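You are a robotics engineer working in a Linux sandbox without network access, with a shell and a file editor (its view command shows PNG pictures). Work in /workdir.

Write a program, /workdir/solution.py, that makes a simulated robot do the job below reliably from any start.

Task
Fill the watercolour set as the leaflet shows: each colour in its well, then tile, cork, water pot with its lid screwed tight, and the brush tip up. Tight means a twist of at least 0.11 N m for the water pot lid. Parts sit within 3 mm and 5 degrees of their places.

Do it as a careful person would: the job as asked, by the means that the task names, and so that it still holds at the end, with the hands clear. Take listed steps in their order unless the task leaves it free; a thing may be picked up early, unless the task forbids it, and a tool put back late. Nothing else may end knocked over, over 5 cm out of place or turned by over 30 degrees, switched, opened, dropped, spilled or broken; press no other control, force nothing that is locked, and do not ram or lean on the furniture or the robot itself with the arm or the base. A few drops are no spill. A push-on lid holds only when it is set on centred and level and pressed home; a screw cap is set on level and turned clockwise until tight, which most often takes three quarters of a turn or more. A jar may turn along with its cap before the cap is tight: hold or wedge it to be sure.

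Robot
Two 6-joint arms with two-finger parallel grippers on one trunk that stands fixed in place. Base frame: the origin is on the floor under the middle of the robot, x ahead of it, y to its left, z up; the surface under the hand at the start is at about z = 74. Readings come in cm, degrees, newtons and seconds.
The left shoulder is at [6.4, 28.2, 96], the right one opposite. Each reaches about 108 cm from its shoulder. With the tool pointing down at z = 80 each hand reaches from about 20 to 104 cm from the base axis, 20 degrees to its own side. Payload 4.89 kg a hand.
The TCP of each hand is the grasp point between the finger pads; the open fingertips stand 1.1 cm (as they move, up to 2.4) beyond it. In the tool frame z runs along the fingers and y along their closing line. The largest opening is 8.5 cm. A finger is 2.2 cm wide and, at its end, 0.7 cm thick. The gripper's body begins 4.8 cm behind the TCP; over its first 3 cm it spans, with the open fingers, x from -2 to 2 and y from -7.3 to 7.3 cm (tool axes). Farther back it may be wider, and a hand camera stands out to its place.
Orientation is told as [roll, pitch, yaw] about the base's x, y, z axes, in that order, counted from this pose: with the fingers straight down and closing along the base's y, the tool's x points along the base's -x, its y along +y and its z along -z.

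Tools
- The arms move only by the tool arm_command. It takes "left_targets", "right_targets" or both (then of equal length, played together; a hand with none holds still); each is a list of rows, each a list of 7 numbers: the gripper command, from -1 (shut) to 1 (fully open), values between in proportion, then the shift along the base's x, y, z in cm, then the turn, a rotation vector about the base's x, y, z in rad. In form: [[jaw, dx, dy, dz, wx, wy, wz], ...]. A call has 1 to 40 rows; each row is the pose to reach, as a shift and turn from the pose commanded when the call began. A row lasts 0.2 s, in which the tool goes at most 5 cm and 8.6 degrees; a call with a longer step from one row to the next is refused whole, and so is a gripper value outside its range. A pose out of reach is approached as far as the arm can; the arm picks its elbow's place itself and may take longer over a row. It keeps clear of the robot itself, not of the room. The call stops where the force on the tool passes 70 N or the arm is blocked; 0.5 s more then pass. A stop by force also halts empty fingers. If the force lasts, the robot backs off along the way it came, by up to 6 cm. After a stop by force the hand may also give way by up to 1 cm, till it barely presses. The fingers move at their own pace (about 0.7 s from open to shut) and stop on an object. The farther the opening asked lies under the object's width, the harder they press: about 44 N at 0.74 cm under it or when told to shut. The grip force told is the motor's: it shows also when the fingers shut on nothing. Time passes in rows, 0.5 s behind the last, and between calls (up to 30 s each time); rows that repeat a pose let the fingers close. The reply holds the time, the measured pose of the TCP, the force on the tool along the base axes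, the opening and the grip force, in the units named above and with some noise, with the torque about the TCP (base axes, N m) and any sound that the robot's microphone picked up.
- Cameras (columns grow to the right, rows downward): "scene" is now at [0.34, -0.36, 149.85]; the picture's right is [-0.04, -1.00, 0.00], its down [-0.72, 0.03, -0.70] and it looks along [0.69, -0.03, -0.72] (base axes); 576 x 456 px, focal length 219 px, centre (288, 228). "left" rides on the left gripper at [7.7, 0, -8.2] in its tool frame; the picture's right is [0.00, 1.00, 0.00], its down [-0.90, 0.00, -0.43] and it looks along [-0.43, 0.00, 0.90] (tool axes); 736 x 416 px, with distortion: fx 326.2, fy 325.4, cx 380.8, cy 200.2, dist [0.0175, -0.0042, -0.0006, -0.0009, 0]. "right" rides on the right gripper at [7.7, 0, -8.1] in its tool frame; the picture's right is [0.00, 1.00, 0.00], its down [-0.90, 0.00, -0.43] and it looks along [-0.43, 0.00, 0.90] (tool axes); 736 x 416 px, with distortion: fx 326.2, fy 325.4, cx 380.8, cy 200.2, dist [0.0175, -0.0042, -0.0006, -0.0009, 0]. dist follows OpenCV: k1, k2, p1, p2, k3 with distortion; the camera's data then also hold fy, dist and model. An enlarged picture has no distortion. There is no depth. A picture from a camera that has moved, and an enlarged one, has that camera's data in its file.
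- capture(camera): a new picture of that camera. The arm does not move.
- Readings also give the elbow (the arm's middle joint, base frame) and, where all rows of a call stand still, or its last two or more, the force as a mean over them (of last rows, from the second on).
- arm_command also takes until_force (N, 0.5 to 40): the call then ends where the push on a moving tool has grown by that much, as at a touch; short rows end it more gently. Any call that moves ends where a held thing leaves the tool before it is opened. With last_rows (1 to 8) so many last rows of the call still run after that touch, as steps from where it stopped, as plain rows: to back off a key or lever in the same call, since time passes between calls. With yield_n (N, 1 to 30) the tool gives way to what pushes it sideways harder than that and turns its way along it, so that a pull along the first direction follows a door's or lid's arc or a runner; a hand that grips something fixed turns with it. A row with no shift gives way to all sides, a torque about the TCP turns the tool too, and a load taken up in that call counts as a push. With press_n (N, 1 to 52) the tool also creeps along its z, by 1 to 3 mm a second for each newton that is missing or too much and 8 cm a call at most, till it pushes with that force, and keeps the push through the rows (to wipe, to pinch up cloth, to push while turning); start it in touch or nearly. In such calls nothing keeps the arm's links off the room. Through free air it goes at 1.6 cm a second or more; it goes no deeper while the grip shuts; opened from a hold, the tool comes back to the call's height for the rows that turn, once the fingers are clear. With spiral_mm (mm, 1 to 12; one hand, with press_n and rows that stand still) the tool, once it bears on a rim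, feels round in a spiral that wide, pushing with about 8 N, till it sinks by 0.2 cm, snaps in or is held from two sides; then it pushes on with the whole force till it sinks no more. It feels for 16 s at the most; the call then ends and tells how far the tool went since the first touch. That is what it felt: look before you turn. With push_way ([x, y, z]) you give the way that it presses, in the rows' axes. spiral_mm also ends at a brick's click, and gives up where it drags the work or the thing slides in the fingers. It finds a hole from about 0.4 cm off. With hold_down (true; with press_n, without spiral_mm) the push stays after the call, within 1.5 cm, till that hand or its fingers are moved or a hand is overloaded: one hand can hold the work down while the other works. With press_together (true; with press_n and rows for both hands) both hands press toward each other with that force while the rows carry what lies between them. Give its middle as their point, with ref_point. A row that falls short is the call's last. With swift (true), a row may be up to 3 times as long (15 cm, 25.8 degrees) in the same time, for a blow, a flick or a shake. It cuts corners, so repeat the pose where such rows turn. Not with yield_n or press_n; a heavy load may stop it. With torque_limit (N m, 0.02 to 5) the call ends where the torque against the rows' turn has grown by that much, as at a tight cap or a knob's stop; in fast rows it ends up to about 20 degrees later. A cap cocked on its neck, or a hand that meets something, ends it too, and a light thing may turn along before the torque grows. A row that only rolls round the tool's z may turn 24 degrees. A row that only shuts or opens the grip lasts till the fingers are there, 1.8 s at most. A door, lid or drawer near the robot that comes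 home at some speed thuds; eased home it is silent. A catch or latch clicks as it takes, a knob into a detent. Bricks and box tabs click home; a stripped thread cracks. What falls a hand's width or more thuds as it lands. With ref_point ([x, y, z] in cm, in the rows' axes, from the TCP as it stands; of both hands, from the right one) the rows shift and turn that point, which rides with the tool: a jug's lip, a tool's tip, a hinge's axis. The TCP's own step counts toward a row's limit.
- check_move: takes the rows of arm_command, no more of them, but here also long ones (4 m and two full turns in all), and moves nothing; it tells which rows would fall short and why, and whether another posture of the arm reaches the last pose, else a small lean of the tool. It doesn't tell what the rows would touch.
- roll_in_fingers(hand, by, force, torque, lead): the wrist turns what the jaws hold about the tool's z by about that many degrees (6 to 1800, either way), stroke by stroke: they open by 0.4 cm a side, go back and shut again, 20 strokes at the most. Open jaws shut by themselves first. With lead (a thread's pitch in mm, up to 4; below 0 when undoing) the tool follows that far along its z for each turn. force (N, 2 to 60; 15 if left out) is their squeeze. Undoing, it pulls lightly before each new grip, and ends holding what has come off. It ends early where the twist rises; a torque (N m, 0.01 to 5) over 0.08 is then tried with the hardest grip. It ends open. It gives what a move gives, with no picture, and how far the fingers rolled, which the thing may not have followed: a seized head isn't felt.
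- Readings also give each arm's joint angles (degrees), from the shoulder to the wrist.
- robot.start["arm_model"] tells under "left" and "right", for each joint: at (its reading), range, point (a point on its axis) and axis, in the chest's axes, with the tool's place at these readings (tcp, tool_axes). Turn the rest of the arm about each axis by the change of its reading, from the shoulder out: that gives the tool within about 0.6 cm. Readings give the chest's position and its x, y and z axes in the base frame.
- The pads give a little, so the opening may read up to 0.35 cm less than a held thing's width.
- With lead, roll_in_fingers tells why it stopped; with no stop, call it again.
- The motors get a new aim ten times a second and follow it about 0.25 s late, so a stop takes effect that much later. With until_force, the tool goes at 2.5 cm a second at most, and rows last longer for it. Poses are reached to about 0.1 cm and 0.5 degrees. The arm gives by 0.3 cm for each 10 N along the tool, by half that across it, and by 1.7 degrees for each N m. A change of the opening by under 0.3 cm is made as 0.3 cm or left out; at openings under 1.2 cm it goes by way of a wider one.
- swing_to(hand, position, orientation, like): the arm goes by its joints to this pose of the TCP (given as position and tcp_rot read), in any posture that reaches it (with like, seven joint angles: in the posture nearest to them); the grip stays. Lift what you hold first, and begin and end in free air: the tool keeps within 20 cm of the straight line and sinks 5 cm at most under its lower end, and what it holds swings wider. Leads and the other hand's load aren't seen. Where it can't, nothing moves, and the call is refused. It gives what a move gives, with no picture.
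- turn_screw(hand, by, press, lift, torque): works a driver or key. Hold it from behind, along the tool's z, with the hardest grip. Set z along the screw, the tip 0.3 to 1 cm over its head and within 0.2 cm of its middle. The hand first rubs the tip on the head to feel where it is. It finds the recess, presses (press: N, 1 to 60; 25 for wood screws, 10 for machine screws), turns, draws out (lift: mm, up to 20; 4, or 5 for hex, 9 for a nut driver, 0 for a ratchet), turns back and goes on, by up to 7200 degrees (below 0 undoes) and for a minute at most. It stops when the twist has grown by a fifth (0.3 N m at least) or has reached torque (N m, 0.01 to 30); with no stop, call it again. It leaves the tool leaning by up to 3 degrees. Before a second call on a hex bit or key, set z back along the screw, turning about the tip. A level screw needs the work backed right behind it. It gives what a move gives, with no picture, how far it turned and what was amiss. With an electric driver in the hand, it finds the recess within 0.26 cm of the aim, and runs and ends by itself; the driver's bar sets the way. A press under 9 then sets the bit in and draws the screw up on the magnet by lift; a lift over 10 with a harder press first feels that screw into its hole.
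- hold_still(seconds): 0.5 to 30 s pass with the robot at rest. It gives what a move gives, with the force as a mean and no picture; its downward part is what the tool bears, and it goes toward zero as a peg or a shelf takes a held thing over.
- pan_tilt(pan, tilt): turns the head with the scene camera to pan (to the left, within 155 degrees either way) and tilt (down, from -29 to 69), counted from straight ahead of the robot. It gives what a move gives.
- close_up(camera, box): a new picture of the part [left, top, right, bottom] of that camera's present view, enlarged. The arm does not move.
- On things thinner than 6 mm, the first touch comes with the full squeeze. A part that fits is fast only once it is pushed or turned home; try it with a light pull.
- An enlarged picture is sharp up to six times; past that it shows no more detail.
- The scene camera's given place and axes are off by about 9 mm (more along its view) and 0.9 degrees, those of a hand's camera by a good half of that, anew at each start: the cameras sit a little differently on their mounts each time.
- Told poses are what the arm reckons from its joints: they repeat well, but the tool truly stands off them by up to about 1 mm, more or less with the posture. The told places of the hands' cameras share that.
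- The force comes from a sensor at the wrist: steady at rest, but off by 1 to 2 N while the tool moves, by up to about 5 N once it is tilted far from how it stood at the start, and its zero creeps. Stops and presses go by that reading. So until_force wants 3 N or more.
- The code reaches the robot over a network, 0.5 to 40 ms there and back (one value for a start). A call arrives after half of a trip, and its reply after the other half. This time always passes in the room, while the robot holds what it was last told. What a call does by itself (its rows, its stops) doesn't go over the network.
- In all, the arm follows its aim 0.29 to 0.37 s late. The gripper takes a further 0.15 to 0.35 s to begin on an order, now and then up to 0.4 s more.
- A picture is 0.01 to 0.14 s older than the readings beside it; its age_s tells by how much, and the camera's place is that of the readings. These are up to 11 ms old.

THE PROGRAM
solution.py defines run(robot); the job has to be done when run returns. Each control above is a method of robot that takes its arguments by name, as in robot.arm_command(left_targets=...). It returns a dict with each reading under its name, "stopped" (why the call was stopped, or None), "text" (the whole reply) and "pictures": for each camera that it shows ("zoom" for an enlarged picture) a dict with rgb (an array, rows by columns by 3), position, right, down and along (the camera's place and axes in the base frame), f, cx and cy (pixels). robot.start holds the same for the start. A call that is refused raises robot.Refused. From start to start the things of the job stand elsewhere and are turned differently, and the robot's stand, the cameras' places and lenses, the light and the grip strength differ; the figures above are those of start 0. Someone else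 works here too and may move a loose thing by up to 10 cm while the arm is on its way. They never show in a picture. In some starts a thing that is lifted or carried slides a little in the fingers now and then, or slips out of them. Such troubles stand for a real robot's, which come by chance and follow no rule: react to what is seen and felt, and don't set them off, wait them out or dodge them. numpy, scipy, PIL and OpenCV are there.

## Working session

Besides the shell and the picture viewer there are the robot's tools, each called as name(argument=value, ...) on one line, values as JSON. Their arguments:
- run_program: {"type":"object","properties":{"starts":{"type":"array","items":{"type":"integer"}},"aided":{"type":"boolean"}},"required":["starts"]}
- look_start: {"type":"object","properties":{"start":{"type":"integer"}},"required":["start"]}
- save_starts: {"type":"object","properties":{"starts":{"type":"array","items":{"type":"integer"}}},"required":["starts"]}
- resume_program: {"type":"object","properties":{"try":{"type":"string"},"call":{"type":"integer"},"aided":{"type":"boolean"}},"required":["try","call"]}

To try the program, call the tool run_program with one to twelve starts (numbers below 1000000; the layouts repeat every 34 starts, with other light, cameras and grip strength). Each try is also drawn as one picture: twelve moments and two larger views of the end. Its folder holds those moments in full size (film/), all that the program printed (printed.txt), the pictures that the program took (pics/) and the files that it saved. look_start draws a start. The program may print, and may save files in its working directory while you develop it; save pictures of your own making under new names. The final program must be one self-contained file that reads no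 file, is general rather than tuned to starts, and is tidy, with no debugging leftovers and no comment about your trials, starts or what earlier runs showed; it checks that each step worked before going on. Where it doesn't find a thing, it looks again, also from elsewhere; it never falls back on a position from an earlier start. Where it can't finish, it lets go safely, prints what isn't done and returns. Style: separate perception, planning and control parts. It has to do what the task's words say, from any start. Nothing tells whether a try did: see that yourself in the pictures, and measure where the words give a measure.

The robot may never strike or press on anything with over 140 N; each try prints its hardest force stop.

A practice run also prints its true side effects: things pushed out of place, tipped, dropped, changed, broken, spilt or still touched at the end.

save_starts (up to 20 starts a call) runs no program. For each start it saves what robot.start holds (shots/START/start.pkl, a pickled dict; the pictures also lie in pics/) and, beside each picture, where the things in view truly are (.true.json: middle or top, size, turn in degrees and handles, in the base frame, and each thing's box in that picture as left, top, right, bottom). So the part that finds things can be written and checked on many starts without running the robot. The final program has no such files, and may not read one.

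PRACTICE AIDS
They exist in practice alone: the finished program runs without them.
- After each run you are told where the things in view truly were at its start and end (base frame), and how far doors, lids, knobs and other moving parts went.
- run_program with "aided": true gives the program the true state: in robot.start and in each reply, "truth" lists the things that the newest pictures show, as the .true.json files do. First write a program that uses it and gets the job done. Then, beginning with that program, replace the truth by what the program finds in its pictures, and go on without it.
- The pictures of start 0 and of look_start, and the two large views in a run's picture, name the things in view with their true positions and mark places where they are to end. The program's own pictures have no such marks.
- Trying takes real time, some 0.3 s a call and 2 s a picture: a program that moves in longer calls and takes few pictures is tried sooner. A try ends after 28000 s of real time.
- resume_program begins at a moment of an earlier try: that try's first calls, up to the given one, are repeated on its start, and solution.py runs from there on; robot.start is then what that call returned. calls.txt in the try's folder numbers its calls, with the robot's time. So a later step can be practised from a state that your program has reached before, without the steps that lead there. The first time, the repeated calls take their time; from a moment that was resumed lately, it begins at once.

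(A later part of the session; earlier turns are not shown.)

```bash
cd /workdir && cat src/a_head.py src/b_geometry.py src/c_shapes.py
```

```text
"""Fills the watercolour set as its leaflet shows.

Perception fits edge models of the parts to pictures: the head camera finds them, the hand cameras
measure them. Planning picks an arm and a grip for each part, with a stop on the table where a part has to be
turned over or handed to the other arm. Control carries the part to its well, lines it up by sight, lowers it
by touch and checks that it sits.
"""

import functools
import itertools

import cv2
import numpy as np
from scipy.optimize import least_squares, linear_sum_assignment
from scipy.spatial.transform import Rotation

# --------------------------------------------------------------------------------------
# The job. The holder's frame has x toward its back row and y to the left; lengths are in cm.
# --------------------------------------------------------------------------------------

PAN_ROWS = {6.4: ("yellow", "orange", "red", "pink", "purple", "blue"),
            0.8: ("teal", "green", "brown", "beige", "grey", "black")}
PLACES = {colour: (x, 11.0 - 4.4 * column) for x, row in PAN_ROWS.items() for column, colour in enumerate(row)}
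PLACES.update(tile=(-5.6, 8.2), cork=(-5.6, -0.2), pot=(-5.6, -6.6), brush=(-5.6, -12.2))
STEPS = ("red", "orange", "yellow", "blue", "purple", "pink", "brown", "green", "teal", "black", "grey", "beige",
         "tile", "cork", "pot", "lid", "brush")

# Each paint as it shows beside the white of its pan.
PAINTS = {"yellow": (0.96, 0.80, 0.17), "orange": (0.92, 0.50, 0.20), "red": (0.71, 0.18, 0.20),
          "pink": (0.93, 0.51, 0.71), "purple": (0.40, 0.26, 0.61), "blue": (0.20, 0.33, 0.74),
          "teal": (0.17, 0.58, 0.62), "green": (0.28, 0.58, 0.22), "brown": (0.47, 0.29, 0.21),
          "beige": (0.86, 0.74, 0.56), "grey": (0.53, 0.54, 0.60), "black": (0.19, 0.19, 0.20)}

TABLE_HEIGHT = 74.0
BOARD_SIZE = (31.0, 80.0, 0.9)
HOLDER_SIZE = (19.0, 29.0, 2.2)
HOLDER_TOP = TABLE_HEIGHT + BOARD_SIZE[2] + HOLDER_SIZE[2]
WELL_DEPTH = 0.7
HOLE_DEPTH = 1.7
LID_TWIST = 0.11
ATTEMPTS = 16

# --------------------------------------------------------------------------------------
# Geometry. Poses are 4 x 4 matrices; lengths are in cm.
# --------------------------------------------------------------------------------------

X, Y, Z = np.eye(3)
TOOL_DOWN = np.diag([-1.0, 1.0, -1.0])


def unit(vector):
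    vector = np.asarray(vector, float)
    return vector / np.maximum(np.linalg.norm(vector, axis=-1, keepdims=True), 1e-12)


def turn(axis, degrees):
    return Rotation.from_rotvec(unit(axis) * np.radians(degrees)).as_matrix()


def rotvec(rotation):
    return Rotation.from_matrix(rotation).as_rotvec()


def pose_of(position=(0, 0, 0), rotation=None):
    pose = np.eye(4)
    pose[:3, 3] = position
    if rotation is not None:
        pose[:3, :3] = rotation
    return pose


def inverse(pose):
    back = pose[:3, :3].T
    return pose_of(-back @ pose[:3, 3], back)


def carry(pose, points):
    """Points of the pose's frame, expressed in the frame around it."""
    return np.asarray(points, float) @ pose[:3, :3].T + pose[:3, 3]


def shifted(pose, shift):
    return pose_of(pose[:3, 3] + shift, pose[:3, :3])


def nudged(pose, step):
    """The pose after a shift (step[:3]) and a turn about its own origin (step[3:])."""
    return pose_of(pose[:3, 3] + step[:3], Rotation.from_rotvec(step[3:]).as_matrix() @ pose[:3, :3])


def step_between(start, end):
    """The step that nudges the pose `start` into the pose `end`."""
    return np.r_[end[:3, 3] - start[:3, 3], rotvec(end[:3, :3] @ start[:3, :3].T)]


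def gap_between(start, end):
    """Distance (cm) and angle (degrees) between two poses."""
    step = step_between(start, end)
    return np.linalg.norm(step[:3]), np.degrees(np.linalg.norm(step[3:]))


def angle_between(first, second):
    return np.degrees(np.arccos(np.clip(unit(first) @ unit(second), -1, 1)))


def align(source, target):
    """The smallest rotation that takes one direction into another."""
    axis = np.cross(source, target)
    if np.linalg.norm(axis) < 1e-9:
        axis = np.cross(source, X if abs(unit(source)[0]) < 0.9 else Y)
    return turn(axis, angle_between(source, target))


def heading(pose):
    return np.degrees(np.arctan2(pose[1, 0], pose[0, 0]))


def levelled(pose, height=None):
    return pose_of(np.r_[pose[:2, 3], height or pose[2, 3]], turn(Z, heading(pose)))


class Box:
    """A solid block: its pose and its half sizes."""

    def __init__(self, pose, half):
        self.pose, self.half = pose, np.asarray(half, float)

    @classmethod
    def between(cls, low, high):
        low, high = np.minimum(low, high), np.maximum(low, high)
        return cls(pose_of((low + high) / 2), (high - low) / 2)

    def moved(self, pose):
        return Box(pose @ self.pose, self.half)

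    def grown(self, margin):
        return Box(self.pose, self.half + margin)

    def local(self, points):
        return (points - self.pose[:3, 3]) @ self.pose[:3, :3]

    def corners(self):
        return carry(self.pose, np.array(list(itertools.product((-1, 1), repeat=3))) * self.half)

    def distance(self, points):
        """Signed distance of points from the surface."""
        excess = np.abs(self.local(points)) - self.half
        return np.linalg.norm(np.maximum(excess, 0), axis=-1) + np.minimum(excess.max(axis=-1), 0)

    def hides(self, eye, points):
        """Which of the points lie behind the block as seen from the eye."""
        start = self.local(eye)
        way = self.local(points) - start
        way[np.abs(way) < 1e-9] = 1e-9
        first, second = (-self.half - start) / way, (self.half - start) / way
        enter, leave = np.minimum(first, second).max(axis=1), np.maximum(first, second).min(axis=1)
        return (enter < leave) & (enter < 0.999) & (leave > 0)

# --------------------------------------------------------------------------------------
# Perception: shapes, and the edges that they show to a camera
# --------------------------------------------------------------------------------------

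class Edges:
    """Points on edges, each with the edge's direction and, if known, the way to its brighter side."""

    def __init__(self, points, tangents, bright):
        self.points, self.tangents, self.bright = points, tangents, bright

    @classmethod
    def line(cls, start, end, spacing, bright=(0, 0, 0), trim=0.12):
        start, end = np.asarray(start, float), np.asarray(end, float)
        length = np.linalg.norm(end - start)
        count = max(1, int(round((length - 2 * trim) / spacing)))
        along = trim + (np.arange(count) + 0.5) / count * (length - 2 * trim)
        way = (end - start) / length
        return cls(start + along[:, None] * way, np.tile(way, (count, 1)), np.tile(bright, (count, 1)).astype(float))

    @classmethod
    def rectangle(cls, centre, size, spacing, outside=0, trim=0.12):
        """A level rectangle; `outside` is 1 if it is brighter outside and -1 if inside."""
        sides = []
        for axis, sign in itertools.product((0, 1), (-1, 1)):
            out, way = np.eye(3)[axis] * sign, np.eye(3)[1 - axis] * size[1 - axis] / 2
            middle = centre + out * size[axis] / 2
            sides.append(cls.line(middle - way, middle + way, spacing, out * outside, trim))
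        return cls.join(sides)

    @classmethod
    def circle(cls, centre, radius, spacing, outside=0):
        angles = np.linspace(0, 2 * np.pi, max(12, int(2 * np.pi * radius / spacing)), endpoint=False)
        out = np.column_stack([np.cos(angles), np.sin(angles), 0 * angles])
        return cls(centre + radius * out, np.cross(Z, out), out * outside)

    @classmethod
    def join(cls, many):
        many = [cls(*np.zeros((3, 0, 3)))] + list(many)
        return cls(*(np.vstack([getattr(edges, name) for edges in many]) for name in ("points", "tangents", "bright")))

    def only(self, keep):
        return Edges(self.points[keep], self.tangents[keep], self.bright[keep])

    def moved(self, pose):
        rotation = pose[:3, :3].T
        return Edges(carry(pose, self.points), self.tangents @ rotation, self.bright @ rotation)

    def past(self, eye, boxes):
        """The edges that none of the boxes hides."""
        keep = np.ones(len(self.points), bool)
        for box in boxes:
            keep &= ~box.hides(eye, self.points)
        return self.only(keep)


class Face:
    """A flat patch of a shape that shows in one even colour: its frame (z outward) and its size."""

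    def __init__(self, centre, normal, first_axis, size, oval=False):
        self.frame = pose_of(centre, np.column_stack([first_axis, np.cross(normal, first_axis), normal]))
        self.size, self.oval = np.array(size, float), oval

    def spots(self):
        """Points well inside the patch."""
        grid = np.array(list(itertools.product((-0.3, -0.15, 0, 0.15, 0.3), repeat=2))) * self.size
        return carry(self.frame, np.column_stack([grid, np.zeros(len(grid))]))


def bevelled(corner, normals, bevel, eye):
    """The shift from the sharp edge between two faces to the line that shows when that edge is bevelled."""
    facing = normals @ (eye - corner)
    if facing.min() > 0:
        return -bevel * normals.mean(axis=0)
    return -bevel * normals[facing.argmax() if facing.sum() > 0 else facing.argmin()]


class Block:
    """A box-shaped part with its origin in the middle of its bevelled foot."""

    folds = 2

    def __init__(self, size, bevel, bright_top=False):
        self.size = np.array(size, float)
        self.body = Box(pose_of(Z * size[2] / 2), self.size / 2)
        self.boxes = [self.body]
        self.height = size[2]
        middle = Z * size[2] / 2
        self.faces = [Face(2 * middle, Z, X, size[:2]), Face(middle + X * size[0] / 2, X, Y, size[1:]),
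                      Face(middle + Y * size[1] / 2, Y, X, size[::2])]
        self.lines = []
        for first, second in ((0, 1), (0, 2), (1, 2)):
            way = np.eye(3)[3 - first - second] * self.body.half
            for signs in itertools.product((-1, 1), repeat=2):
                normals = np.eye(3)[[first, second]] * np.array(signs)[:, None]
                centre = middle + normals.sum(axis=0) * self.body.half
                bright = -normals[0] * (bright_top and normals[1, 2] > 0)
                line = Edges.line(centre - way, centre + way, 0.3, bright)
                self.lines.append((centre, normals, bevel if normals[1, 2] < 0 else 0.02, line))

    def edges(self, eye):
        steep = unit(eye - Z * self.size[2])[2] > 0.6
        return Edges.join(
            Edges(line.points + bevelled(centre, normals, bevel, eye), line.tangents, steep * line.bright)
            for centre, normals, bevel, line in self.lines if (normals @ unit(eye - centre)).max() > 0.1)


class Pan(Block):
    """A white box with a slightly raised cake of paint."""

    def __init__(self, size, bevel, cake):
        super().__init__(size, bevel, bright_top=True)
        self.height = size[2] + cake[2]
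        self.cake = Box(pose_of(Z * (size[2] + cake[2] / 2)), np.array(cake) / 2)
        self.boxes = [Box(pose_of(Z * self.height / 2), (size[0] / 2, size[1] / 2, self.height / 2))]
        self.faces = [Face(Z * self.height, Z, X, cake[:2]), Face(0 * Z, -Z, X, size[:2])] + self.faces[1:]
        self.rim = Edges.rectangle(Z * size[2], (self.size[:2] + cake[:2]) / 2, 0.2, outside=1, trim=0.35)
        self.cake_sides = []
        for axis, sign in itertools.product((0, 1), (-1, 1)):
            out, way = np.eye(3)[axis] * sign, np.eye(3)[1 - axis] * cake[1 - axis] / 2
            foot = out * cake[axis] / 2 + Z * size[2]
            self.cake_sides.append((out, foot, Edges.line(foot - way, foot + way, 0.25, trim=0.2)))

    def edges(self, eye):
        shown = [super().edges(eye).past(eye, [self.cake])]
        rise = Z * (self.height - self.size[2])
        for out, foot, line in self.cake_sides if eye[2] > self.height else ():
            sight = unit(eye - foot)
            outward = out - sight * (sight @ out)
            lift = rise + bevelled(foot + rise, np.array([out, Z]), 0.05, eye) if sight @ out < 0 else 0
            shown.append(Edges(line.points + lift, line.tangents, line.bright + outward))
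        return Edges.join(shown)


class Round:
    """A part turned about its z axis. `profile` lists (z, radius); `seams` are the entries where its shade changes."""

    folds = 24

    def __init__(self, profile, seams):
        self.profile, self.seams = np.array(profile, float), seams
        self.height, width = self.profile[-1, 0], 2 * self.profile[:, 1].max()
        self.size = np.array([width, width, self.height])
        self.body = Box(pose_of(Z * self.height / 2), self.size / 2)
        self.rings = [Edges.circle(Z * z, radius, min(0.25, radius / 4)) for z, radius in self.profile]
        self.boxes = [Box(pose_of(Z * (z0 + z1) / 2, turn(Z, angle)), (0.97 * radius, 0.42 * radius, (z1 - z0) / 2))
                      for (z0, r0), (z1, r1) in zip(self.profile, self.profile[1:])
                      for radius in [max(r0, r1)] for angle in (0, 45, 90, 135)]
        self.faces = [Face(Z * self.height, Z, X, (width, width), oval=True)]
        rises = np.diff(self.profile, axis=0)
        self.normals = np.vstack([(0, -1), unit(rises * (1, -1)), (0, 1)])

    def edges(self, eye):
        shown = []
        for index, ring in enumerate(self.rings):
            sight = unit(eye - ring.points)
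            outward = (sight * np.cross(ring.tangents, Z)).sum(axis=1)
            below, above = self.normals[index:index + 2] @ np.array([outward, sight[:, 2]])
            shown.append(ring.only((np.maximum(below, above) > 0.12) & ((below * above < 0) | (index in self.seams))))
        azimuth, away = np.arctan2(eye[1], eye[0]), np.hypot(eye[0], eye[1])
        for (z0, r0), (z1, r1) in zip(self.profile, self.profile[1:]):
            cosine = (r0 + (r1 - r0) * (eye[2] - z0) / (z1 - z0)) / max(away, 1e-6)
            if abs(cosine) < 0.8:
                for angle in azimuth + np.array([-1, 1]) * np.arccos(cosine):
                    out = np.array([np.cos(angle), np.sin(angle), 0.0])
                    shown.append(Edges.line(r0 * out + z0 * Z, r1 * out + z1 * Z, 0.25))
        return Edges.join(shown)


class Pot(Block):
    """A square block with a round, open neck."""

    folds = 4

    def __init__(self, size, bevel, height, neck_radius, mouth_radius):
        super().__init__(size, bevel)
        self.neck = Round([(size[2], neck_radius), (height, neck_radius)], seams=[1])
        self.mouth = Edges.circle(Z * height, mouth_radius, 0.25, outside=1)
        self.boxes = [self.body] + self.neck.boxes
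        self.height = height
        self.faces = [self.faces[1], Face(Z * height, Z, X, (2 * mouth_radius,) * 2, oval=True)]

    def edges(self, eye):
        body = super().edges(eye).past(eye, self.neck.boxes)
        neck = self.neck.edges(eye)
        neck = neck.only(neck.points[:, 2] > self.size[2] + 0.05).past(eye, [self.body.grown(-0.05)])
        return Edges.join([body, neck] + ([self.mouth] if unit(eye - Z * self.height)[2] > 0.2 else []))


class Slab:
    """A flat thing with its origin in the middle of its top, marks on it, and parts that ride on it."""

    def __init__(self, size, marks=(), riders=()):
        self.size = size
        self.body = Box(pose_of(-Z * size[2] / 2), np.array(size) / 2)
        self.marks, self.riders = list(marks), list(riders)
        self.own = Edges.join([Edges.rectangle(np.zeros(3), size, 0.7)] + self.marks)

    def bearing(self, riders):
        return Slab(self.size, self.marks, riders)

    def edges(self, eye):
        parts = [shape.edges(carry(inverse(pose), eye)).moved(pose) for shape, pose in self.riders]
        owners = np.array([owner for owner, part in enumerate(parts) for _ in part.points])
        covers = [(owner, box.moved(pose)) for owner, (shape, pose) in enumerate(self.riders) for box in shape.boxes]
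        riding = Edges.join(parts)
        keep = riding.points[:, 2] > 0.5
        for owner, box in covers:
            keep &= (owners == owner) | ~box.hides(eye, riding.points)
        return Edges.join([self.own.past(eye, [box.grown(0.25) for _, box in covers]), riding.only(keep)])


PAN = Pan((4.0, 2.6, 1.4), 0.1, cake=(3.72, 2.32, 0.14))
TILE = Block((5.0, 8.6, 1.6), 0.1)
CORK = Block((5.0, 3.6, 2.2), 0.18)
POT = Pot((4.6, 4.6, 3.0), 0.14, height=4.1, neck_radius=1.8, mouth_radius=1.54)
LID = Round([(0.05, 2.14), (1.38, 2.14)], seams=[0, 1])
BRUSH = Round([(0, 0.48), (0.15, 0.635), (6.96, 0.635), (7.65, 0.49), (9.45, 0.4), (10.17, 0.45), (11.75, 0.06)],
              seams=[0, 3, 4])
KINDS = (PAN, TILE, CORK, POT, LID, BRUSH)
SHAPES = {**dict.fromkeys(PAINTS, PAN), "tile": TILE, "cork": CORK, "pot": POT, "lid": LID, "brush": BRUSH}

BOARD = Slab(BOARD_SIZE)
HOLDER = Slab(HOLDER_SIZE,
              [Edges.circle(np.r_[place, 0], 0.69, 0.15, outside=1) if name == "brush" else
               Edges.rectangle(np.r_[place, 0], SHAPES[name].size[:2] + 0.16, 0.4, outside=1)
               for name, place in PLACES.items()])


def likenesses(shape, pose):
    """All poses in which the shape looks and fits the same."""
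    return [pose @ pose_of(rotation=turn(Z, 360 * fold / shape.folds)) for fold in range(shape.folds)]


def nearest_likeness(shape, pose, other):
    """The likeness of a pose that is turned least from another pose."""
    if isinstance(shape, Round):
        return pose_of(pose[:3, 3], align(other[:3, 2], pose[:3, 2]) @ other[:3, :3])
    return min(likenesses(shape, pose), key=lambda like: gap_between(like, other)[1])


def middle_of(shape, pose):
    return carry(pose, shape.body.pose[:3, 3])


def sag_of(shape, rotation):
    """How far a shape's lowest point lies under its middle."""
    if isinstance(shape, Round):
        return abs(rotation[2, 2]) * shape.body.half[2] + np.hypot(*rotation[2, :2]) * shape.body.half[0]
    return np.abs(rotation[2]) @ shape.body.half
```

```bash
cd /workdir && cat src/d1_fit.py src/d3_world.py
```

```text
# --------------------------------------------------------------------------------------
# Perception: pictures, and fitting a shape's pose to the edges in them
# --------------------------------------------------------------------------------------

class View:
    """A picture with its camera. `mount` corrects the camera's told pose; `screens` hide what is behind them."""

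    def __init__(self, picture, camera, mount, screens=()):
        self.camera, self.screens = camera, list(screens)
        self.focal, self.centre = picture["f"], np.array([picture["cx"], picture["cy"]], float)
        image = np.ascontiguousarray(picture["rgb"])
        if "dist" in picture:
            told, square = (np.array([[self.focal, 0, self.centre[0]], [0, fy, self.centre[1]], [0, 0, 1]])
                            for fy in (picture["fy"], self.focal))
            image = cv2.undistort(image, told, np.array(picture["dist"], float), None, square)
        self.centre -= 0.5
        self.image = image.astype(np.float32) / 255
        self.size = np.array(image.shape[1::-1])
        self.told = told_pose(picture)
        self.pose = self.told @ mount
        self.blurs = {}

    @property
    def eye(self):
        return self.pose[:3, 3]

    def local(self, points):
        return (np.asarray(points, float) - self.eye) @ self.pose[:3, :3]

    def project(self, points):
        local = self.local(points)
        return self.focal * local[..., :2] / np.maximum(local[..., 2:], 1e-3) + self.centre

    def rays(self, pixels):
        flat = (np.asarray(pixels, float) - self.centre) / self.focal
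        return unit(np.concatenate([flat, np.ones_like(flat[..., :1])], axis=-1) @ self.pose[:3, :3].T)

    def at_height(self, pixels, height):
        rays = self.rays(pixels)
        return self.eye + rays * (height - self.eye[2]) / np.minimum(rays[..., 2:], -1e-3)

    def scale(self, point):
        """Pixels per cm at a point."""
        return self.focal / max(self.local(point)[2], 1e-3)

    def inside(self, points, margin=3):
        pixels = self.project(points)
        return np.all((pixels >= margin) & (pixels <= self.size - 1 - margin), axis=-1)

    def blurred(self, sigma):
        if sigma not in self.blurs:
            self.blurs[sigma] = cv2.GaussianBlur(self.image, (0, 0), sigma)
        return self.blurs[sigma]

    def sample(self, pixels, sigma=0.6):
        flat = np.asarray(pixels, np.float32).reshape(len(pixels), -1, 2)
        values = cv2.remap(self.blurred(sigma), flat, None, cv2.INTER_LINEAR, borderMode=cv2.BORDER_REPLICATE)
        return values.reshape(np.shape(pixels)[:-1] + (3,))

    def edges_of(self, shape, pose, screens=()):
        """The edges of a shape at a pose that this picture can show."""
        edges = shape.edges(carry(inverse(pose), self.eye)).moved(pose)
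        return edges.only(self.inside(edges.points)).past(self.eye, self.screens + list(screens))


def told_pose(picture):
    axes = np.column_stack([picture["right"], picture["down"], picture["along"]])
    return pose_of(picture["position"], Rotation.from_matrix(axes).as_matrix())


def paste(part, whole):
    """Copies a picture into a wider one that is taken from the same place."""
    scale, size = whole["f"] / part["f"], whole["rgb"].shape[1::-1]
    shift = [whole[key] - 0.5 - scale * (part[key] - 0.5) for key in ("cx", "cy")]
    matrix = np.column_stack([scale * np.eye(2), shift])
    warped = cv2.warpAffine(part["rgb"], matrix, size, flags=cv2.INTER_CUBIC, borderMode=cv2.BORDER_REPLICATE)
    covered = cv2.warpAffine(np.ones(part["rgb"].shape[:2], np.uint8), matrix, size, flags=cv2.INTER_NEAREST) > 0
    whole["rgb"][covered] = warped[covered]


class Matches:
    """For each edge point, the likeliest edge of the picture within `reach` pixels across it."""

    def __init__(self, view, edges, reach):
        self.view, self.points = view, edges.points
        pixels = view.project(edges.points)
        along = view.project(edges.points + 0.1 * edges.tangents) - pixels
        self.normals = unit(along[:, ::-1] * (1, -1))
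        polarity = np.sign(((view.project(edges.points + 0.1 * edges.bright) - pixels) * self.normals).sum(axis=1))
        stride = 1 if reach < 8 else 2 if reach < 20 else 4
        count = int(np.ceil(reach / stride)) + 2
        offsets = np.arange(-count, count + 1) * stride
        taps = np.linspace(-1, 1, 5)[:, None] * along[:, None, None]
        grid = pixels[:, None, None] + offsets[:, None, None] * self.normals[:, None, None] + taps
        profile = view.sample(grid, 0.6 * stride).mean(axis=2)
        slope = profile[:, 2:] - profile[:, :-2]
        strength = np.linalg.norm(slope, axis=2)
        strength *= slope.sum(axis=2) * polarity[:, None] > -0.4 * strength
        before, peak, after = strength[:, :-2], strength[:, 1:-1], strength[:, 2:]
        contrast = peak / (0.15 + profile[:, 2:-2].mean(axis=2))
        summit = 0.5 * (after - before) / np.maximum(2 * peak - before - after, 1e-9)
        offsets = offsets[2:-2] + stride * np.clip(summit, -1, 1)
        merit = contrast / (contrast + 0.12) * np.exp(-(offsets / reach) ** 2) * (peak >= before) * (peak > after)
        best = np.arange(len(pixels)), merit.argmax(axis=1)
        self.offsets = offsets[best]
        self.weights = np.clip((contrast[best] - 0.02) / 0.08, 0, 1) * (merit[best] > 0)
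        self.targets = (pixels * self.normals).sum(axis=1) + self.offsets

    def linearised(self, points, origin):
        """Pixel errors of the (moved) points, and how they change with a step of the pose."""
        view = self.view
        local = view.local(points)
        errors = self.targets - (view.project(points) * self.normals).sum(axis=1)
        slant = -(self.normals * local[:, :2]).sum(axis=1) / local[:, 2]
        gradient = (np.column_stack([self.normals, slant]) * view.focal / local[:, 2:]) @ view.pose[:3, :3].T
        return errors, np.hstack([gradient, np.cross(points - origin, gradient)])


class Fit:
    """A fitted pose, the share of the shape's edges that the pictures bear out, and how sure the pose is."""

    def __init__(self, pose, supports=(), information=None):
        self.pose, self.supports, self.information = pose, list(supports), information
        self.support = float(np.mean(supports)) if self.supports else 0.0


def leeway(shift, tilt, spin=None, rise=None):
    """Information matrix of a prior belief in a pose, from its spreads (cm, degrees)."""
    spreads = np.r_[shift, shift, rise or shift, np.radians([tilt, tilt, spin or tilt])]
    return np.diag(spreads ** -2.0)


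def fit_pose(shape, guess, views, reach=0.5, prior=leeway(2.0, 30.0), screens=()):
    """Refines a pose that is within about `reach` cm, so that the shape's edges lie on those in the views."""
    pose, information = guess, prior
    for stage in (1.0, 0.7, 0.45, 0.25, 0.12, 0.0):
        matches = []
        for view in views:
            edges = view.edges_of(shape, pose, screens)
            if len(edges.points) >= 8:
                pixels = max(2.0, stage * reach * view.scale(edges.points.mean(axis=0)))
                matches.append((Matches(view, edges, pixels), pixels))
        if not matches:
            return Fit(guess)
        back = inverse(pose)
        for tolerance in (0.7, 0.4, 0.3):
            information, pull = prior.copy(), prior @ step_between(pose, guess)
            for match, pixels in matches:
                errors, jacobian = match.linearised(carry(pose @ back, match.points), pose[:3, 3])
                weights = match.weights / (1 + (errors / (tolerance * pixels)) ** 2) ** 2 / (0.5 * pixels) ** 2
                information += jacobian.T @ (jacobian * weights[:, None])
                pull += jacobian.T @ (weights * errors)
            pose = nudged(pose, np.linalg.solve(information, pull))
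    found = [edge_support(view, shape, pose, screens) for view in views]
    return Fit(pose, [share for share, count in found if count >= 8], information)


def fit_in_hand(shape, tool, in_hand, pads, view, screens):
    """The pose of a held part. It is taken to sit as before, unless it has plainly slid or pitched between the pads.

    The thin brush may also come to lean toward one pad.
    """
    pivot = tool @ pose_of(pads)
    leans, play = ((0, 2.5, -2.5), 1.0) if shape is BRUSH else ((0,), 0.5)

    def fitted(x, z, pitch, lean, reach, spreads):
        rotation = turn(Y, pitch) @ turn(np.cross(Y, in_hand[:3, 2]), lean)
        guess = pivot @ pose_of((x, 0, z), rotation) @ inverse(pivot) @ tool @ in_hand
        change = np.kron(np.eye(2), tool[:3, :3].T)
        change[:3, 3:] = tool[:3, :3].T @ np.cross(np.eye(3), (pivot - guess)[:3, 3]).T
        change /= np.r_[spreads[0], 0.06, spreads[1], np.radians([spreads[3], spreads[2], spreads[3]])][:, None]
        return fit_pose(shape, guess, [view], reach, change.T @ change, screens)

    steady = fitted(0, 0, 0, 0, 0.13, (0.1, 0.03, 0.4, 0.5))
    if steady.support > 0.85:
        return steady
    slides = [(0, 0)] + [turn(Z, angle + 120 * length)[:2, 0] * length
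                         for length in (0.25, 0.5) for angle in range(0, 360, 60)]
    others = [(0.0, fitted(x, z, 0, lean, 0.2, (0.25, 0.25, 4.0, play))) for x, z in slides for lean in leans]
    if max(steady.support, *(fit.support for _, fit in others)) < 0.62:
        others += [(0.1, fitted(x, z, pitch, 0, 0.35, (0.4, 0.4, 8.0, play)))
                   for x, z, pitch in itertools.product((0, -0.7, 0.7), (0, 0.7), (0, -12, 12, -25, 25))]
    outline = view.edges_of(shape, steady.pose, screens).points

    def merit(option):
        penalty, fit = option
        motion = nearest_likeness(shape, fit.pose, steady.pose) @ inverse(steady.pose)
        pixels = np.abs(view.project(carry(motion, outline)) - view.project(outline)).max(initial=0)
        return fit.support - penalty - (0.12 if pixels > 4 else 0.25)

    best = max(others, key=merit)
    return best[1] if merit(best) > steady.support else steady


def follow_slab(slab, pose, view, screens):
    """The pose of a slab that stands where it stood, or has been pushed by some millimetres."""
    prior = leeway(0.3, 0.15, spin=1.0, rise=0.05)
    best = fit_pose(slab, pose, [view], 0.3, prior, screens)
    if best.support < 0.75:
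        pushes = [turn(Z, angle + 75 * length) @ X * length for length in (0.35, 0.75) for angle in range(0, 360, 60)]
        pushed = max((fit_pose(slab, shifted(pose, push), [view], 0.3, prior, screens) for push in pushes),
                     key=lambda fit: fit.support)
        if pushed.support > best.support + 0.05:
            best = fit_pose(slab, pushed.pose, [view], 0.2, prior, screens)
    return best


def edge_support(view, shape, pose, screens=()):
    """The share of a shape's edge points that lie on an edge of the picture, and their number."""
    edges = view.edges_of(shape, pose, screens)
    if len(edges.points) == 0:
        return 0.0, 0
    tolerance = max(1.0, 0.04 * view.scale(edges.points.mean(axis=0)))
    match = Matches(view, edges, 1.5 * tolerance)
    return float(np.mean(match.weights * (np.abs(match.offsets) < tolerance))), len(edges.points)

# --------------------------------------------------------------------------------------
# What is known about the workplace
# --------------------------------------------------------------------------------------

class Thing:
    """A part: its shape and pose, the name of its place once it sits there, and what has been learnt of it."""

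    def __init__(self, shape, pose, support):
        self.shape, self.pose, self.support = shape, pose, support
        self.seated_as = None
        self.paint_notes, self.paint_hint = [], np.full(len(PAINTS), 8.0)
        self.doubts, self.inspected = 0, False

    def boxes(self):
        return [box.moved(self.pose) for box in self.shape.boxes]

    def upright(self):
        return self.pose[2, 2] > 0.75

    def note_paint(self, view, close):
        """Notes how badly each paint explains a picture. Paint seen from the side says little; a sure note that
        gainsays the earlier ones replaces them."""
        colour = paint_of(view, self.pose) if self.shape is PAN else None
        if colour is None:
            return
        if not self.upright():
            self.paint_notes, self.paint_hint = [], np.minimum(paint_misfits(colour, 0.35), 12)
            return
        weight, gain_spread = (1.0, 0.07) if close else (0.6, 0.12)
        misfits = weight * np.minimum(paint_misfits(colour, gain_spread), 25)
        earlier = self.paint_misfits()
        if close and (earlier + misfits).min() > earlier.min() + misfits.min() + 10:
            self.paint_notes = []
        self.paint_notes.append(misfits)

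    def paint_misfits(self):
        """The likeliest paint's mean misfit, and for the others what all notes together hold against them."""
        if not self.paint_notes:
            return self.paint_hint
        total = np.sum(self.paint_notes, axis=0)
        return total - total.min() * (1 - 1 / len(self.paint_notes))

    def misfit(self, name):
        """How badly the named paint explains what was seen."""
        return self.paint_misfits()[list(PAINTS).index(name)] if name in PAINTS else 0.0

    def distrust(self):
        """How likely it is that a mere pattern of edges was taken for a part."""
        toppled = self.shape is not BRUSH and not self.upright()
        return 5 * self.doubts + 30 * max(0, 0.9 - self.support) + 3 * toppled

    def certain(self):
        least = 0.68 if self.upright() or self.shape is BRUSH else 0.8
        return self.inspected or (self.support > least and not self.doubts)


class Workplace:
    """The board with the furniture around it, the holder and the parts; also the sightings and grips that failed."""

    def __init__(self, board, holder):
        self.board, self.holder = board, holder
        self.things, self.unnamed, self.clutter = [], [], []
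        self.refuted, self.shunned = [], []

    @property
    def table_height(self):
        return self.board[2, 3] - BOARD_SIZE[2]

    def leaflet(self):
        """The leaflet leans back behind the board's far edge."""
        foot = self.board @ pose_of((17.1, 0, -0.35), turn(Y, 30))
        return Box.between((0, -21, -1), (6, 21, 30)).moved(foot)

    def furniture(self):
        drop = -BOARD_SIZE[2]
        table, wall = Box.between((-60, -90, drop - 20), (60, 90, drop)), Box.between((33, -90, drop), (60, 90, 90))
        brush_rest = [Box.between((10.7, y - 0.42, 0), (12.9, y + 0.42, 1.1)) for y in (-1.5, 4.6)]
        fixed = [box.moved(self.board) for box in [table, wall, BOARD.body] + brush_rest]
        return fixed + [self.leaflet()] + self.clutter

    def obstacles(self, without=None):
        boxes = [box for thing in self.things if thing is not without for box in thing.boxes()]
        return self.furniture() + [HOLDER.body.moved(self.holder)] + boxes

    def ground(self, point):
        """The height of the surface under a point, or None where no part can lie."""
        x, y, _ = carry(inverse(self.board), point)
        if not (-42 < x < 27 and abs(y) < 58) or (x > 17.5 and abs(y) < 21):
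            return None
        tops = [thing.pose[2, 3] + thing.shape.height for thing in self.things
                if thing.seated_as and thing.shape is not BRUSH
                and np.all(np.abs(carry(inverse(thing.pose), point)[:2]) < thing.shape.body.half[:2] + 0.9)]
        if tops:
            return max(tops)
        for slab, pose in ((HOLDER, self.holder), (BOARD, self.board)):
            if np.all(np.abs(carry(inverse(pose), point)[:2]) < slab.body.half[:2]):
                return pose[2, 3]
        return self.table_height

    def screens_around(self, thing):
        """Boxes of what stands near a thing and may hide it."""
        middle = middle_of(thing.shape, thing.pose)
        near = [other for other in self.things
                if other is not thing and 1.5 < np.linalg.norm(middle_of(other.shape, other.pose) - middle) < 14]
        return [box.grown(0.1) for other in near for box in other.boxes()] + [HOLDER.body.moved(self.holder)]

    def seated(self, name):
        return next((thing for thing in self.things if thing.seated_as == name), None)

    def wanted(self, shape):
        """The names of the parts of a shape that aren't in their places yet."""
        return [name for name in STEPS if SHAPES[name] is shape and not self.seated(name)]

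    def naming(self):
        """The loose thing that is likeliest to be each wanted part. The paints are shared out all at once."""
        found = {}
        for shape in KINDS:
            names = self.wanted(shape)
            things = [thing for thing in self.things if thing.shape is shape and not thing.seated_as]
            costs = np.reshape([thing.misfit(name) + thing.distrust() for thing in things for name in names],
                               (len(things), len(names)))
            found.update((names[column], things[row]) for row, column in zip(*linear_sum_assignment(costs)))
        return found

    def missing(self, names):
        """Those of the named parts that haven't been seen anywhere beyond much doubt."""
        naming = self.naming()
        return [name for name in names if not self.seated(name) and not (name in naming and naming[name].certain())]

    def rival(self, name):
        """A pan not yet inspected that is taken for a paint which the named pan might show as well; or None."""
        naming = self.naming()
        thing = naming[name]
        if name not in PAINTS or not thing.upright():
            return None
        return next((other for paint, other in naming.items() if paint in PAINTS and not other.inspected
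                     and thing.misfit(paint) < thing.misfit(name) + 12), None)

    def add(self, things):
        """Takes in newly seen things. No more are named than the set has parts; the others are kept in reserve."""
        known = self.things + self.unnamed
        for thing in things:
            thing.doubts = sum(other.shape is thing.shape and overlap(thing, other) for other in self.refuted)
            same = [other for other in known
                    if other.shape is thing.shape and not other.seated_as and overlap(thing, other)]
            if all(thing.distrust() < other.distrust() - 1.5 and not other.inspected for other in same):
                known = [other for other in known if other not in same] + [thing]
        self.things = known
        likeliest = list(self.naming().values())
        self.things = [thing for thing in known if thing.seated_as or thing in likeliest]
        self.unnamed = [thing for thing in known if thing not in self.things]

    def refute(self, thing):
        """Forgets a thing that a close look didn't bear out, and remembers where that was."""
        self.things.remove(thing)
        self.refuted.append(thing)
        self.add([])

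    def misses_at(self, thing):
        """How many grips have failed near a thing."""
        return sum(thing.shape.body.moved(thing.pose).distance(tool[:3, 3]) < 4.0 for tool in self.shunned)

    def support_of(self, thing, view):
        """How well a picture bears out that a thing is where it was; 1 if it doesn't show that spot."""
        fit = fit_pose(thing.shape, thing.pose, [view], 0.3, leeway(0.15, 1.5, rise=0.08), self.screens_around(thing))
        return fit.support if fit.supports else 1.0

    def is_seated(self, shape, pose):
        """Whether a shape at a pose is one of the parts that are in their places already."""
        return any(np.linalg.norm(middle_of(shape, thing.pose) - middle_of(shape, pose)) < 0.8
                   for thing in self.things if thing.seated_as and thing.shape is shape)

    def seat(self, name):
        """The pose in which a part is to end."""
        if name == "lid":
            foot = self.seated("pot").pose if self.seated("pot") else self.seat("pot")
            return pose_of(carry(foot, Z * POT.size[2]), self.holder[:3, :3])
        return self.holder @ pose_of(np.r_[PLACES[name], -depth_of(name)])

    def sits(self, thing, name):
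        seat = self.seat(name)
        distance, angle = gap_between(nearest_likeness(thing.shape, thing.pose, seat), seat)
        return distance < 0.25 and angle < 4.0

    def filled_holder(self):
        back = inverse(self.holder)
        return HOLDER.bearing([(thing.shape, back @ thing.pose) for thing in self.things if thing.seated_as])

    def move_holder(self, pose):
        level = levelled(pose)
        for thing in self.things:
            if thing.seated_as:
                thing.pose = level @ inverse(self.holder) @ thing.pose
        self.holder = level


def depth_of(name):
    """How far a part goes down into its place, or the lid over the neck."""
    return {"brush": HOLE_DEPTH, "lid": POT.height - POT.size[2]}.get(name, WELL_DEPTH)
```

```bash
cd /workdir && cat src/g_rig.py && sed -n 1,260p src/h_job.py
```

```text
# --------------------------------------------------------------------------------------
# Control: the robot's arms and cameras
# --------------------------------------------------------------------------------------

SIDES = ("right", "left")


class Setback(Exception):
    """A step didn't work as planned; the robot has to look again."""


class Rig:
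    """The robot: its latest readings, its calibrated cameras and its moves."""

    def __init__(self, robot):
        self.robot, self.readings = robot, robot.start
        pictures = robot.start["pictures"]
        self.lenses = dict(pictures)
        self.linkages = {side: Linkage(robot.start, side) for side in SIDES}
        self.cameras = {side: inverse(self.tool(side)) @ told_pose(pictures[side]) for side in SIDES}
        self.mounts = {camera: np.eye(4) for camera in pictures}
        self.openings = {side: MAX_OPENING for side in SIDES}
        self.held_width = dict.fromkeys(SIDES)
        self.aims = {side: self.tool(side) for side in SIDES}

    def tool(self, side):
        rotation = Rotation.from_euler("xyz", self.readings[side + "_tcp_rot"], degrees=True).as_matrix()
        return pose_of(self.readings[side + "_position"], rotation @ TOOL_DOWN)

    def opening(self, side):
        return self.readings[side + "_grip_width"]

    def call(self, control, **arguments):
        """Runs a control that gives readings, and tells why it stopped early, if it did."""
        try:
            self.readings = getattr(self.robot, control)(**arguments)
        except self.robot.Refused as refusal:
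            raise Setback(f"the robot refused {control}: {refusal}") from refusal
        return self.readings["stopped"]

    def twist(self, side):
        """The torque with which the work resists a clockwise turn."""
        return self.readings[side + "_moment"][2]

    def follow(self, side, poses, **options):
        """Moves the tool through poses, a row for each; tells why it stopped early, if it did.

        Rows count from the pose last commanded, which isn't told: `aims` follows it, drawn toward the readings.
        """
        jaw = 2 * self.openings[side] / MAX_OPENING - 1
        while poses:
            origin, count = self.aims[side], 1
            while count < min(len(poses), 40) and gap_between(origin, poses[count])[1] < 160:
                count += 1
            rows = [[jaw] + step_between(origin, pose).tolist() for pose in poses[:count]]
            stopped = self.call("arm_command", **{side + "_targets": rows}, **options)
            self.aims[side], poses = poses[count - 1], poses[count:]
            if stopped or "press_n" in options:
                self.aims[side] = self.tool(side)
                return stopped
        error = step_between(self.aims[side], self.tool(side))
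        self.aims[side] = nudged(self.aims[side], error * (0.3 if np.linalg.norm(error[:3]) < 0.12 else 1.0))
        return None

    def move(self, side, corners, opening=None, stride=4.5, settle=2, **options):
        """Moves the tool through corner poses, in rows no longer than a stride."""
        if opening is not None:
            self.openings[side] = float(np.clip(opening, 0, MAX_OPENING))
        poses, last = [], self.aims[side]
        for corner in corners:
            if max(gap_between(last, corner)) > 1e-3:
                poses += poses[-1:] + self.linkages[side].steps(last, corner, stride)
                last = corner
        return self.follow(side, poses + [last] * settle, **options)

    def lift(self, side, height):
        return self.move(side, [shifted(self.aims[side], height * Z)], stride=0.75)

    def draw_back(self, side, length):
        return self.move(side, [self.aims[side] @ pose_of(-Z * length)], stride=1.2)

    def set_jaws(self, side, opening):
        self.move(side, [], opening, settle=3)

    def screens(self):
        """Boxes around the fingers of both hands."""
        boxes = []
        for side in SIDES:
            width = self.held_width[side]
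            screens = finger_screens(self.opening(side), 0.15) if width is None else finger_screens(width, -0.06)
            boxes += [box.moved(self.tool(side)) for box in screens]
        return boxes

    def view(self, picture, camera):
        return View(picture, camera, self.mounts[camera], self.screens())

    def tool_in(self, view):
        """The tool's pose at the moment of a hand camera's picture."""
        return view.told @ inverse(self.cameras[view.camera])

    def look(self, camera):
        picture = self.robot.capture(camera=camera)["pictures"][camera]
        self.lenses[camera] = picture
        return self.view(picture, camera)

    def frame_of(self, camera, points):
        """The box, in a camera's plain picture, around some points."""
        lens = self.lenses[camera]
        pose = told_pose(lens) if camera == "scene" else self.tool(camera) @ self.cameras[camera]
        local = carry(inverse(pose @ self.mounts[camera]), points)
        pixels = lens["f"] * local[:, :2] / np.maximum(local[:, 2:], 1.0) + (lens["cx"], lens["cy"])
        return pixels.min(axis=0), pixels.max(axis=0)

    def enlarged(self, camera, centre, zoom):
        size = np.array(self.lenses[camera]["rgb"].shape[1::-1])
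        half = np.floor(size / zoom / 2)
        centre = np.round(np.clip(centre, half, size - half))
        box = [int(value) for value in np.r_[centre - half, centre + half]]
        return self.robot.close_up(camera=camera, box=box)["pictures"]["zoom"]

    def look_at(self, camera, box, most=4.0):
        """An enlarged picture that shows a whole box."""
        low, high = self.frame_of(camera, box.corners())
        zoom = np.clip((self.lenses[camera]["rgb"].shape[1::-1] / (high - low)).min(), 1.1, most)
        return self.view(self.enlarged(camera, (low + high) / 2, zoom), camera)

    def panorama(self, corners, focal):
        """One sharp picture of an area, pieced together from enlarged pictures of the head camera."""
        self.look("scene")
        lens = self.lenses["scene"]
        size = np.array(lens["rgb"].shape[1::-1])
        zoom = min(6.0, focal / lens["f"])
        low, high = (np.clip(corner, 0, size) for corner in self.frame_of("scene", corners))
        piece = size / zoom
        counts = np.maximum(np.ceil((high - low) / (piece - 4)), 1).astype(int)
        centres = map(np.linspace, low + piece / 2 - 1, high - piece / 2 + 1, counts)
        width, height = ((high - low) * zoom).astype(int).tolist()
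        whole = dict(lens, f=lens["f"] * zoom, cx=(lens["cx"] - low[0]) * zoom, cy=(lens["cy"] - low[1]) * zoom,
                     rgb=np.zeros((height, width, 3), np.uint8))
        for centre in itertools.product(*centres):
            paste(self.enlarged("scene", np.array(centre), zoom), whole)
        return self.view(whole, "scene")

    def face(self, point):
        """Turns the head toward a point."""
        way = point - told_pose(self.lenses["scene"])[:3, 3]
        pan, tilt = np.degrees([np.arctan2(way[1], way[0]), np.arctan2(-way[2], np.hypot(*way[:2]))])
        self.call("pan_tilt", pan=float(pan), tilt=float(tilt))

# --------------------------------------------------------------------------------------
# Control: the job, step by step
# --------------------------------------------------------------------------------------

SWEEP = ((10, 0), (10, 19), (10, 38), (-8, 38), (-8, 19), (-8, 0), (-8, -19), (10, -19), (10, -38), (-8, -38),
         (-26, -38), (-26, -19), (-26, 0), (-26, 19), (-26, 38))


class Load:
    """A part in a hand: its pose in the tool frame, and its width between the pads, now and once it lies square."""

    def __init__(self, side, thing, name, in_hand, width, narrowest):
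        self.side, self.thing, self.name, self.shape = side, thing, name, thing.shape
        self.in_hand, self.width, self.narrowest = in_hand, width, narrowest

    def tool_for(self, pose):
        return pose @ inverse(self.in_hand)


class Job:
    """Runs the leaflet's steps. One arm works at a time; the other waits at the side."""

    def __init__(self, robot):
        self.rig = Rig(robot)
        self.place = self.planner = self.load = self.working = None
        self.setbacks = 0

    # Moving about

    def parking_pose(self, side):
        outward = self.rig.linkages[side].outward
        return pose_of((36, 54 * outward, 108), turn(Z, 20 * outward) @ TOOL_DOWN)

    def park(self):
        side = self.working
        if side:
            try:
                self.travel(side, self.parking_pose(side))
            except Setback:
                self.rig.lift(side, 12)
                self.rig.move(side, [self.parking_pose(side)], stride=3.0)
            self.working = None

    def travel(self, side, goal, opening=None):
        """Takes a hand, with what it holds, to a pose."""
        if self.working != side:
            self.park()
        self.working = side
        rig, load = self.rig, self.load
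        if load:
            spheres = np.vstack([hand_spheres(load.width), load_spheres(load.shape, load.in_hand)])
        else:
            spheres = hand_spheres(max(rig.opening(side), opening or 0))
        corners = self.planner.path(side, rig.aims[side], goal, spheres, load and load.thing)
        if corners is None:
            raise Setback("there is no free path")
        stopped = rig.move(side, corners, opening, 3.5 if load else 4.5)
        if stopped or gap_between(rig.tool(side), goal)[0] > 0.6:
            raise Setback(f"the hand didn't arrive ({stopped})")

    # Getting to know the workplace

    def start(self):
        rig = self.rig
        for side in SIDES:
            rig.move(side, [self.parking_pose(side)])
        self.working = None
        self.place = Workplace(*self.find_set())
        self.planner = Planner(rig.linkages, rig.cameras, self.place)
        rig.face(self.place.board[:3, 3] - 10 * X)
        overview = self.overview()
        self.calibrate(overview)
        self.take_stock(overview)
        self.search(STEPS)

    def find_set(self):
        """Rough poses of the board and the holder; the head looks round till it sees them."""
        for azimuth in (0, -35, 35, -70, 70):
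            centre = turn(Z, azimuth) @ (72, 0, HOLDER_TOP)
            self.rig.face(centre)
            view = self.rig.panorama(Box(pose_of(centre, turn(Z, azimuth)), (33, 66, 0)).corners(), 650)
            holder = holder_as_told(view, centre, (28, 45), range(0, 360, 3))
            under = holder.pose[:3, 3] - Z * HOLDER_SIZE[2]
            board = find_slab(view, BOARD, under, (12, 28), np.arange(-45, 45, 1.5) + azimuth)
            note("find_set", holder.support, board.support)
            if holder.support > 0.6 and board.support > 0.4:
                return levelled(board.pose, HOLDER_TOP - HOLDER_SIZE[2]), levelled(holder.pose, HOLDER_TOP)
        raise Setback("the holder isn't in sight")

    def overview(self):
        area = Box.between((-40, -52, 0), (26, 52, 2)).moved(self.place.board)
        return self.rig.panorama(area.corners(), 1250)

    def calibrate(self, overview):
        """Finds how the cameras sit on their mounts, from views of the holder."""
        rig, place = self.rig, self.place
        views = [overview]
        for side in SIDES:
            for tool in self.planner.calibration_views(side):
                self.travel(side, tool)
                views.append(rig.look_at(side, HOLDER.body.moved(place.holder).grown(-2 * (X + Y)), most=1.5))
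        headings = heading(place.holder) + np.arange(-45, 46, 3)
        seen = [(view, holder_as_told(view, place.holder[:3, 3], (13, 13), headings)) for view in views]
        note("calibration", [round(fit.support, 2) for _, fit in seen])
        seen = [(view, fit) for view, fit in seen if fit.support > 0.6]
        if {view.camera for view, _ in seen} != set(rig.mounts):
            raise Setback("a camera doesn't show the holder")
        holder, mounts = calibrate(*zip(*seen), levelled(seen[-1][1].pose))
        rig.mounts.update(mounts)
        place.move_holder(holder)
        overview.pose = overview.told @ rig.mounts["scene"]
        level = holder[2, 3] - HOLDER_SIZE[2]
        headings = heading(place.board) + np.arange(-3, 4)
        board = find_slab(overview, BOARD, np.r_[place.board[:2, 3], level], (4, 4), headings).pose
        place.board = pose_of(overview.at_height(overview.project(board[:3, 3]), level), turn(Z, heading(board)))
        note("holder", holder[:3, 3], heading(holder), "board", place.board[:3, 3], heading(place.board))

    def take_stock(self, view):
        """Brings the list of things up to date from an overview. Seated parts are doubted only at the end,
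        as till then a part that has slipped may lie over them."""
        place, finished = self.place, not self.undone()
        place.clutter, place.unnamed = find_clutter(view, place.board), []
        for thing in list(place.things):
            if not thing.seated_as and place.support_of(thing, view) < 0.55:
                note("gone", thing)
                place.things.remove(thing)
            elif finished and place.support_of(thing, view) < 0.4:
                note("gone", thing, thing.seated_as)
                thing.seated_as = None
        self.add_sightings(view)

    def add_sightings(self, view):
        place, things = self.place, []
        seated = [thing.shape.body.moved(thing.pose).grown(0.1) for thing in place.things
                  if thing.seated_as and thing.shape is not POT and place.support_of(thing, view) > 0.6]
        for sighting in detect(view, [shape for shape in KINDS if place.wanted(shape)], place.ground, seated=seated):
            things.append(Thing(sighting.shape, sighting.pose, sighting.support))
            things[-1].note_paint(view, close=False)
        place.add(things)
        note("seen", [(name, thing, thing.support, thing.misfit(name)) for name, thing in place.naming().items() if thing in things])
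        note("dropped", [(thing, thing.support) for thing in things if thing in place.unnamed], "explained", len(seated), sum(bool(t.seated_as) for t in place.things))

    def survey(self):
        """Looks over the whole workplace again, with the arms out of the way."""
        self.park()
        view = self.overview()
        self.refind_holder(view)
        self.take_stock(view)

    def refind_holder(self, view):
        """Follows the holder if a picture shows that it has been moved."""
        place = self.place
        slab, level = place.filled_holder(), place.holder[2, 3]
        here = fit_pose(slab, place.holder, [view], 0.3, leeway(0.3, 0.2, spin=1.0, rise=0.05))
        if here.support < 0.7:
            rough = find_slab(view, slab, place.holder[:3, 3], (14, 14), heading(place.holder) + np.arange(-60, 61, 3))
            there = fit_pose(slab, levelled(rough.pose, level), [view], 0.7, leeway(1.0, 0.2, spin=3.0, rise=0.05))
            note("refind holder", here.support, there.support, there.pose[:3, 3])
            here = there if there.support > here.support + 0.1 else here
        if here.support > 0.55 and max(gap_between(here.pose, place.holder)) > 0.3:
            place.move_holder(here.pose)

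    def look_down(self, point):
        """Looks for parts around a point with a hand's camera, after each setback from another side."""
        side_on = turn(Z, 110 * self.setbacks) @ X
        options = [(strain + 1.5 * (side != self.working) + 3 * direction @ side_on, side, tool) for side in SIDES
                   for tool, direction, strain in self.planner.viewpoints(side, point, (32,), (12, 28), (-30, 0, 30))]
        if options:
            _, side, tool = min(options, key=lambda option: option[0])
            self.travel(side, tool, MAX_OPENING)
            self.add_sightings(self.rig.look_at(side, Box(pose_of(point), (11, 16, 1))))

    def search(self, names):
        """Looks closely at doubtful sightings, and over the whole workplace, till the named parts are found."""
        place = self.place
        spots = [place.holder[:3, 3]] + [carry(place.board, (x, y, 0)) for x, y in SWEEP]
        while spots and place.missing(names):
            missing = place.missing(names)
            doubtful = [thing for name, thing in place.naming().items() if name in missing and thing.doubts < 2]
            if doubtful:
                self.inspect(doubtful[0], *self.planner.nearest_arm(doubtful[0]))
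            else:
                self.look_down(spots.pop(0))

    # Taking a part

    def inspect(self, thing, side, tool):
        """Measures a part from two directions; tells the pictures that it used, or None if the part isn't there."""
        place, views = self.place, []
        for viewpoint in self.planner.inspection_views(side, thing, tool):
            self.travel(side, viewpoint, MAX_OPENING)
            views.append(self.rig.look_at(side, thing.shape.body.moved(thing.pose).grown(2.2), most=3.0))
        fit = measure_part(thing.shape, thing.pose, views, place.ground, place.screens_around(thing))
        note("inspect", thing, fit.supports, Thing(thing.shape, fit.pose, 0))
        faint = len(fit.supports) < 2 or min(fit.supports) < 0.3 or fit.support < 0.6 - 0.05 * min(thing.doubts, 3)
        if faint or place.is_seated(thing.shape, fit.pose):
            place.refute(thing)
            return None
        thing.pose, thing.support, thing.inspected = fit.pose, 1.0, True
        for view in views:
            thing.note_paint(view, close=True)
        note("colours", sorted((round(thing.misfit(name)), name) for name in PAINTS)[:2])
        return views

    def grasp(self, thing, name, transfer, views):
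        """Closes the fingers on a part, after a last look from just above it."""
        rig, side, shape, grip = self.rig, transfer.side, thing.shape, transfer.grip
        self.travel(side, transfer.tool @ pose_of(-Z * STAND_OFF), transfer.opening)
        view = rig.look_at(side, shape.body.moved(thing.pose).grown(1.0), most=2.0)
        screens = self.place.screens_around(thing)
        views = [other for other in views if other.camera == side] + [view]
        fit = fit_pose(shape, thing.pose, views, 0.2, leeway(0.1, 0.5), screens)
        last = fit_pose(shape, fit.pose, [view], 0.2, leeway(0.1, 0.2, spin=1.0, rise=0.02), screens)
        note("last look", fit.supports, last.support, step_between(thing.pose, last.pose))
        if last.support < 0.45:
            raise Setback("the part isn't where it was measured")
        tool = nearest_likeness(shape, last.pose, thing.pose) @ inverse(thing.pose) @ transfer.tool
        thing.pose = tool @ inverse(grip.pose)
        thing.note_paint(view, close=True)
        if self.place.naming().get(name) is not thing:
            raise Setback("the pan shows another paint from close by")
        if rig.move(side, [tool @ pose_of(-Z * (STAND_OFF - 0.5)), tool], stride=0.5, until_force=6.0):
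            raise Setback("a finger touched something on the way down")
        rig.set_jaws(side, grip.width - SQUEEZE)
        note("gripped", rig.opening(side), grip.width, rig.readings[side + "_grasp_force"], step_between(tool, rig.tool(side)))
        width = float(np.clip(rig.opening(side), grip.width, grip.span))
        if not -0.45 < rig.opening(side) - width < 0.3:
            rig.set_jaws(side, transfer.opening)
            raise Setback("the fingers didn't close on the part")
        turned = grip.skew * (grip.span - width) / max(grip.span - grip.width, 1e-6)
        middle = pose_of(shape.body.pose[:3, 3])
        in_hand = inverse(rig.tool(side)) @ thing.pose @ nudged(middle, np.r_[0, 0, 0, turned]) @ inverse(middle)
        in_hand[1, 3] -= middle_of(shape, in_hand)[1]
        self.load = Load(side, thing, name, in_hand, width, grip.width)
        rig.held_width[side] = width

    def draw_out(self, thing, drag):
        """Draws a part that leaves the fingers too little room toward the open, with their shut tips on its top."""
        rig, side = self.rig, drag.side
        note("drag", thing, side, drag.first, step_between(drag.first, drag.last))
        self.place.shunned.clear()
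        rig.set_jaws(side, 0.0)
        self.travel(side, shifted(drag.first, 1.5 * Z))
        touched = rig.move(side, [shifted(drag.first, -0.6 * Z)], stride=0.15, settle=1, until_force=4.0)
        note("touch", bool(touched), step_between(drag.first, rig.tool(side)), rig.force(side))
        if not touched or rig.tool(side)[2, 3] > drag.first[2, 3] + 0.5:
            raise Setback("the fingertips don't meet the part's top")
        level, stroke = rig.tool(side)[2, 3], (drag.last - drag.first)[:3, 3]
        count = int(np.ceil(np.linalg.norm(stroke) / 2.0))
        for _ in range(count):
            goal = shifted(rig.aims[side], stroke / count)
            rig.move(side, [goal], stride=0.25, press_n=DRAG_PRESS, push_way=[0.0, 0.0, -1.0])
            note("dragged", step_between(drag.last, rig.tool(side)), rig.force(side))
            if rig.tool(side)[2, 3] < level - 0.4:
                raise Setback("the fingertips slid off the part")
        rig.lift(side, STAND_OFF)
        thing.pose = drag.outcome

    def holding(self):
```

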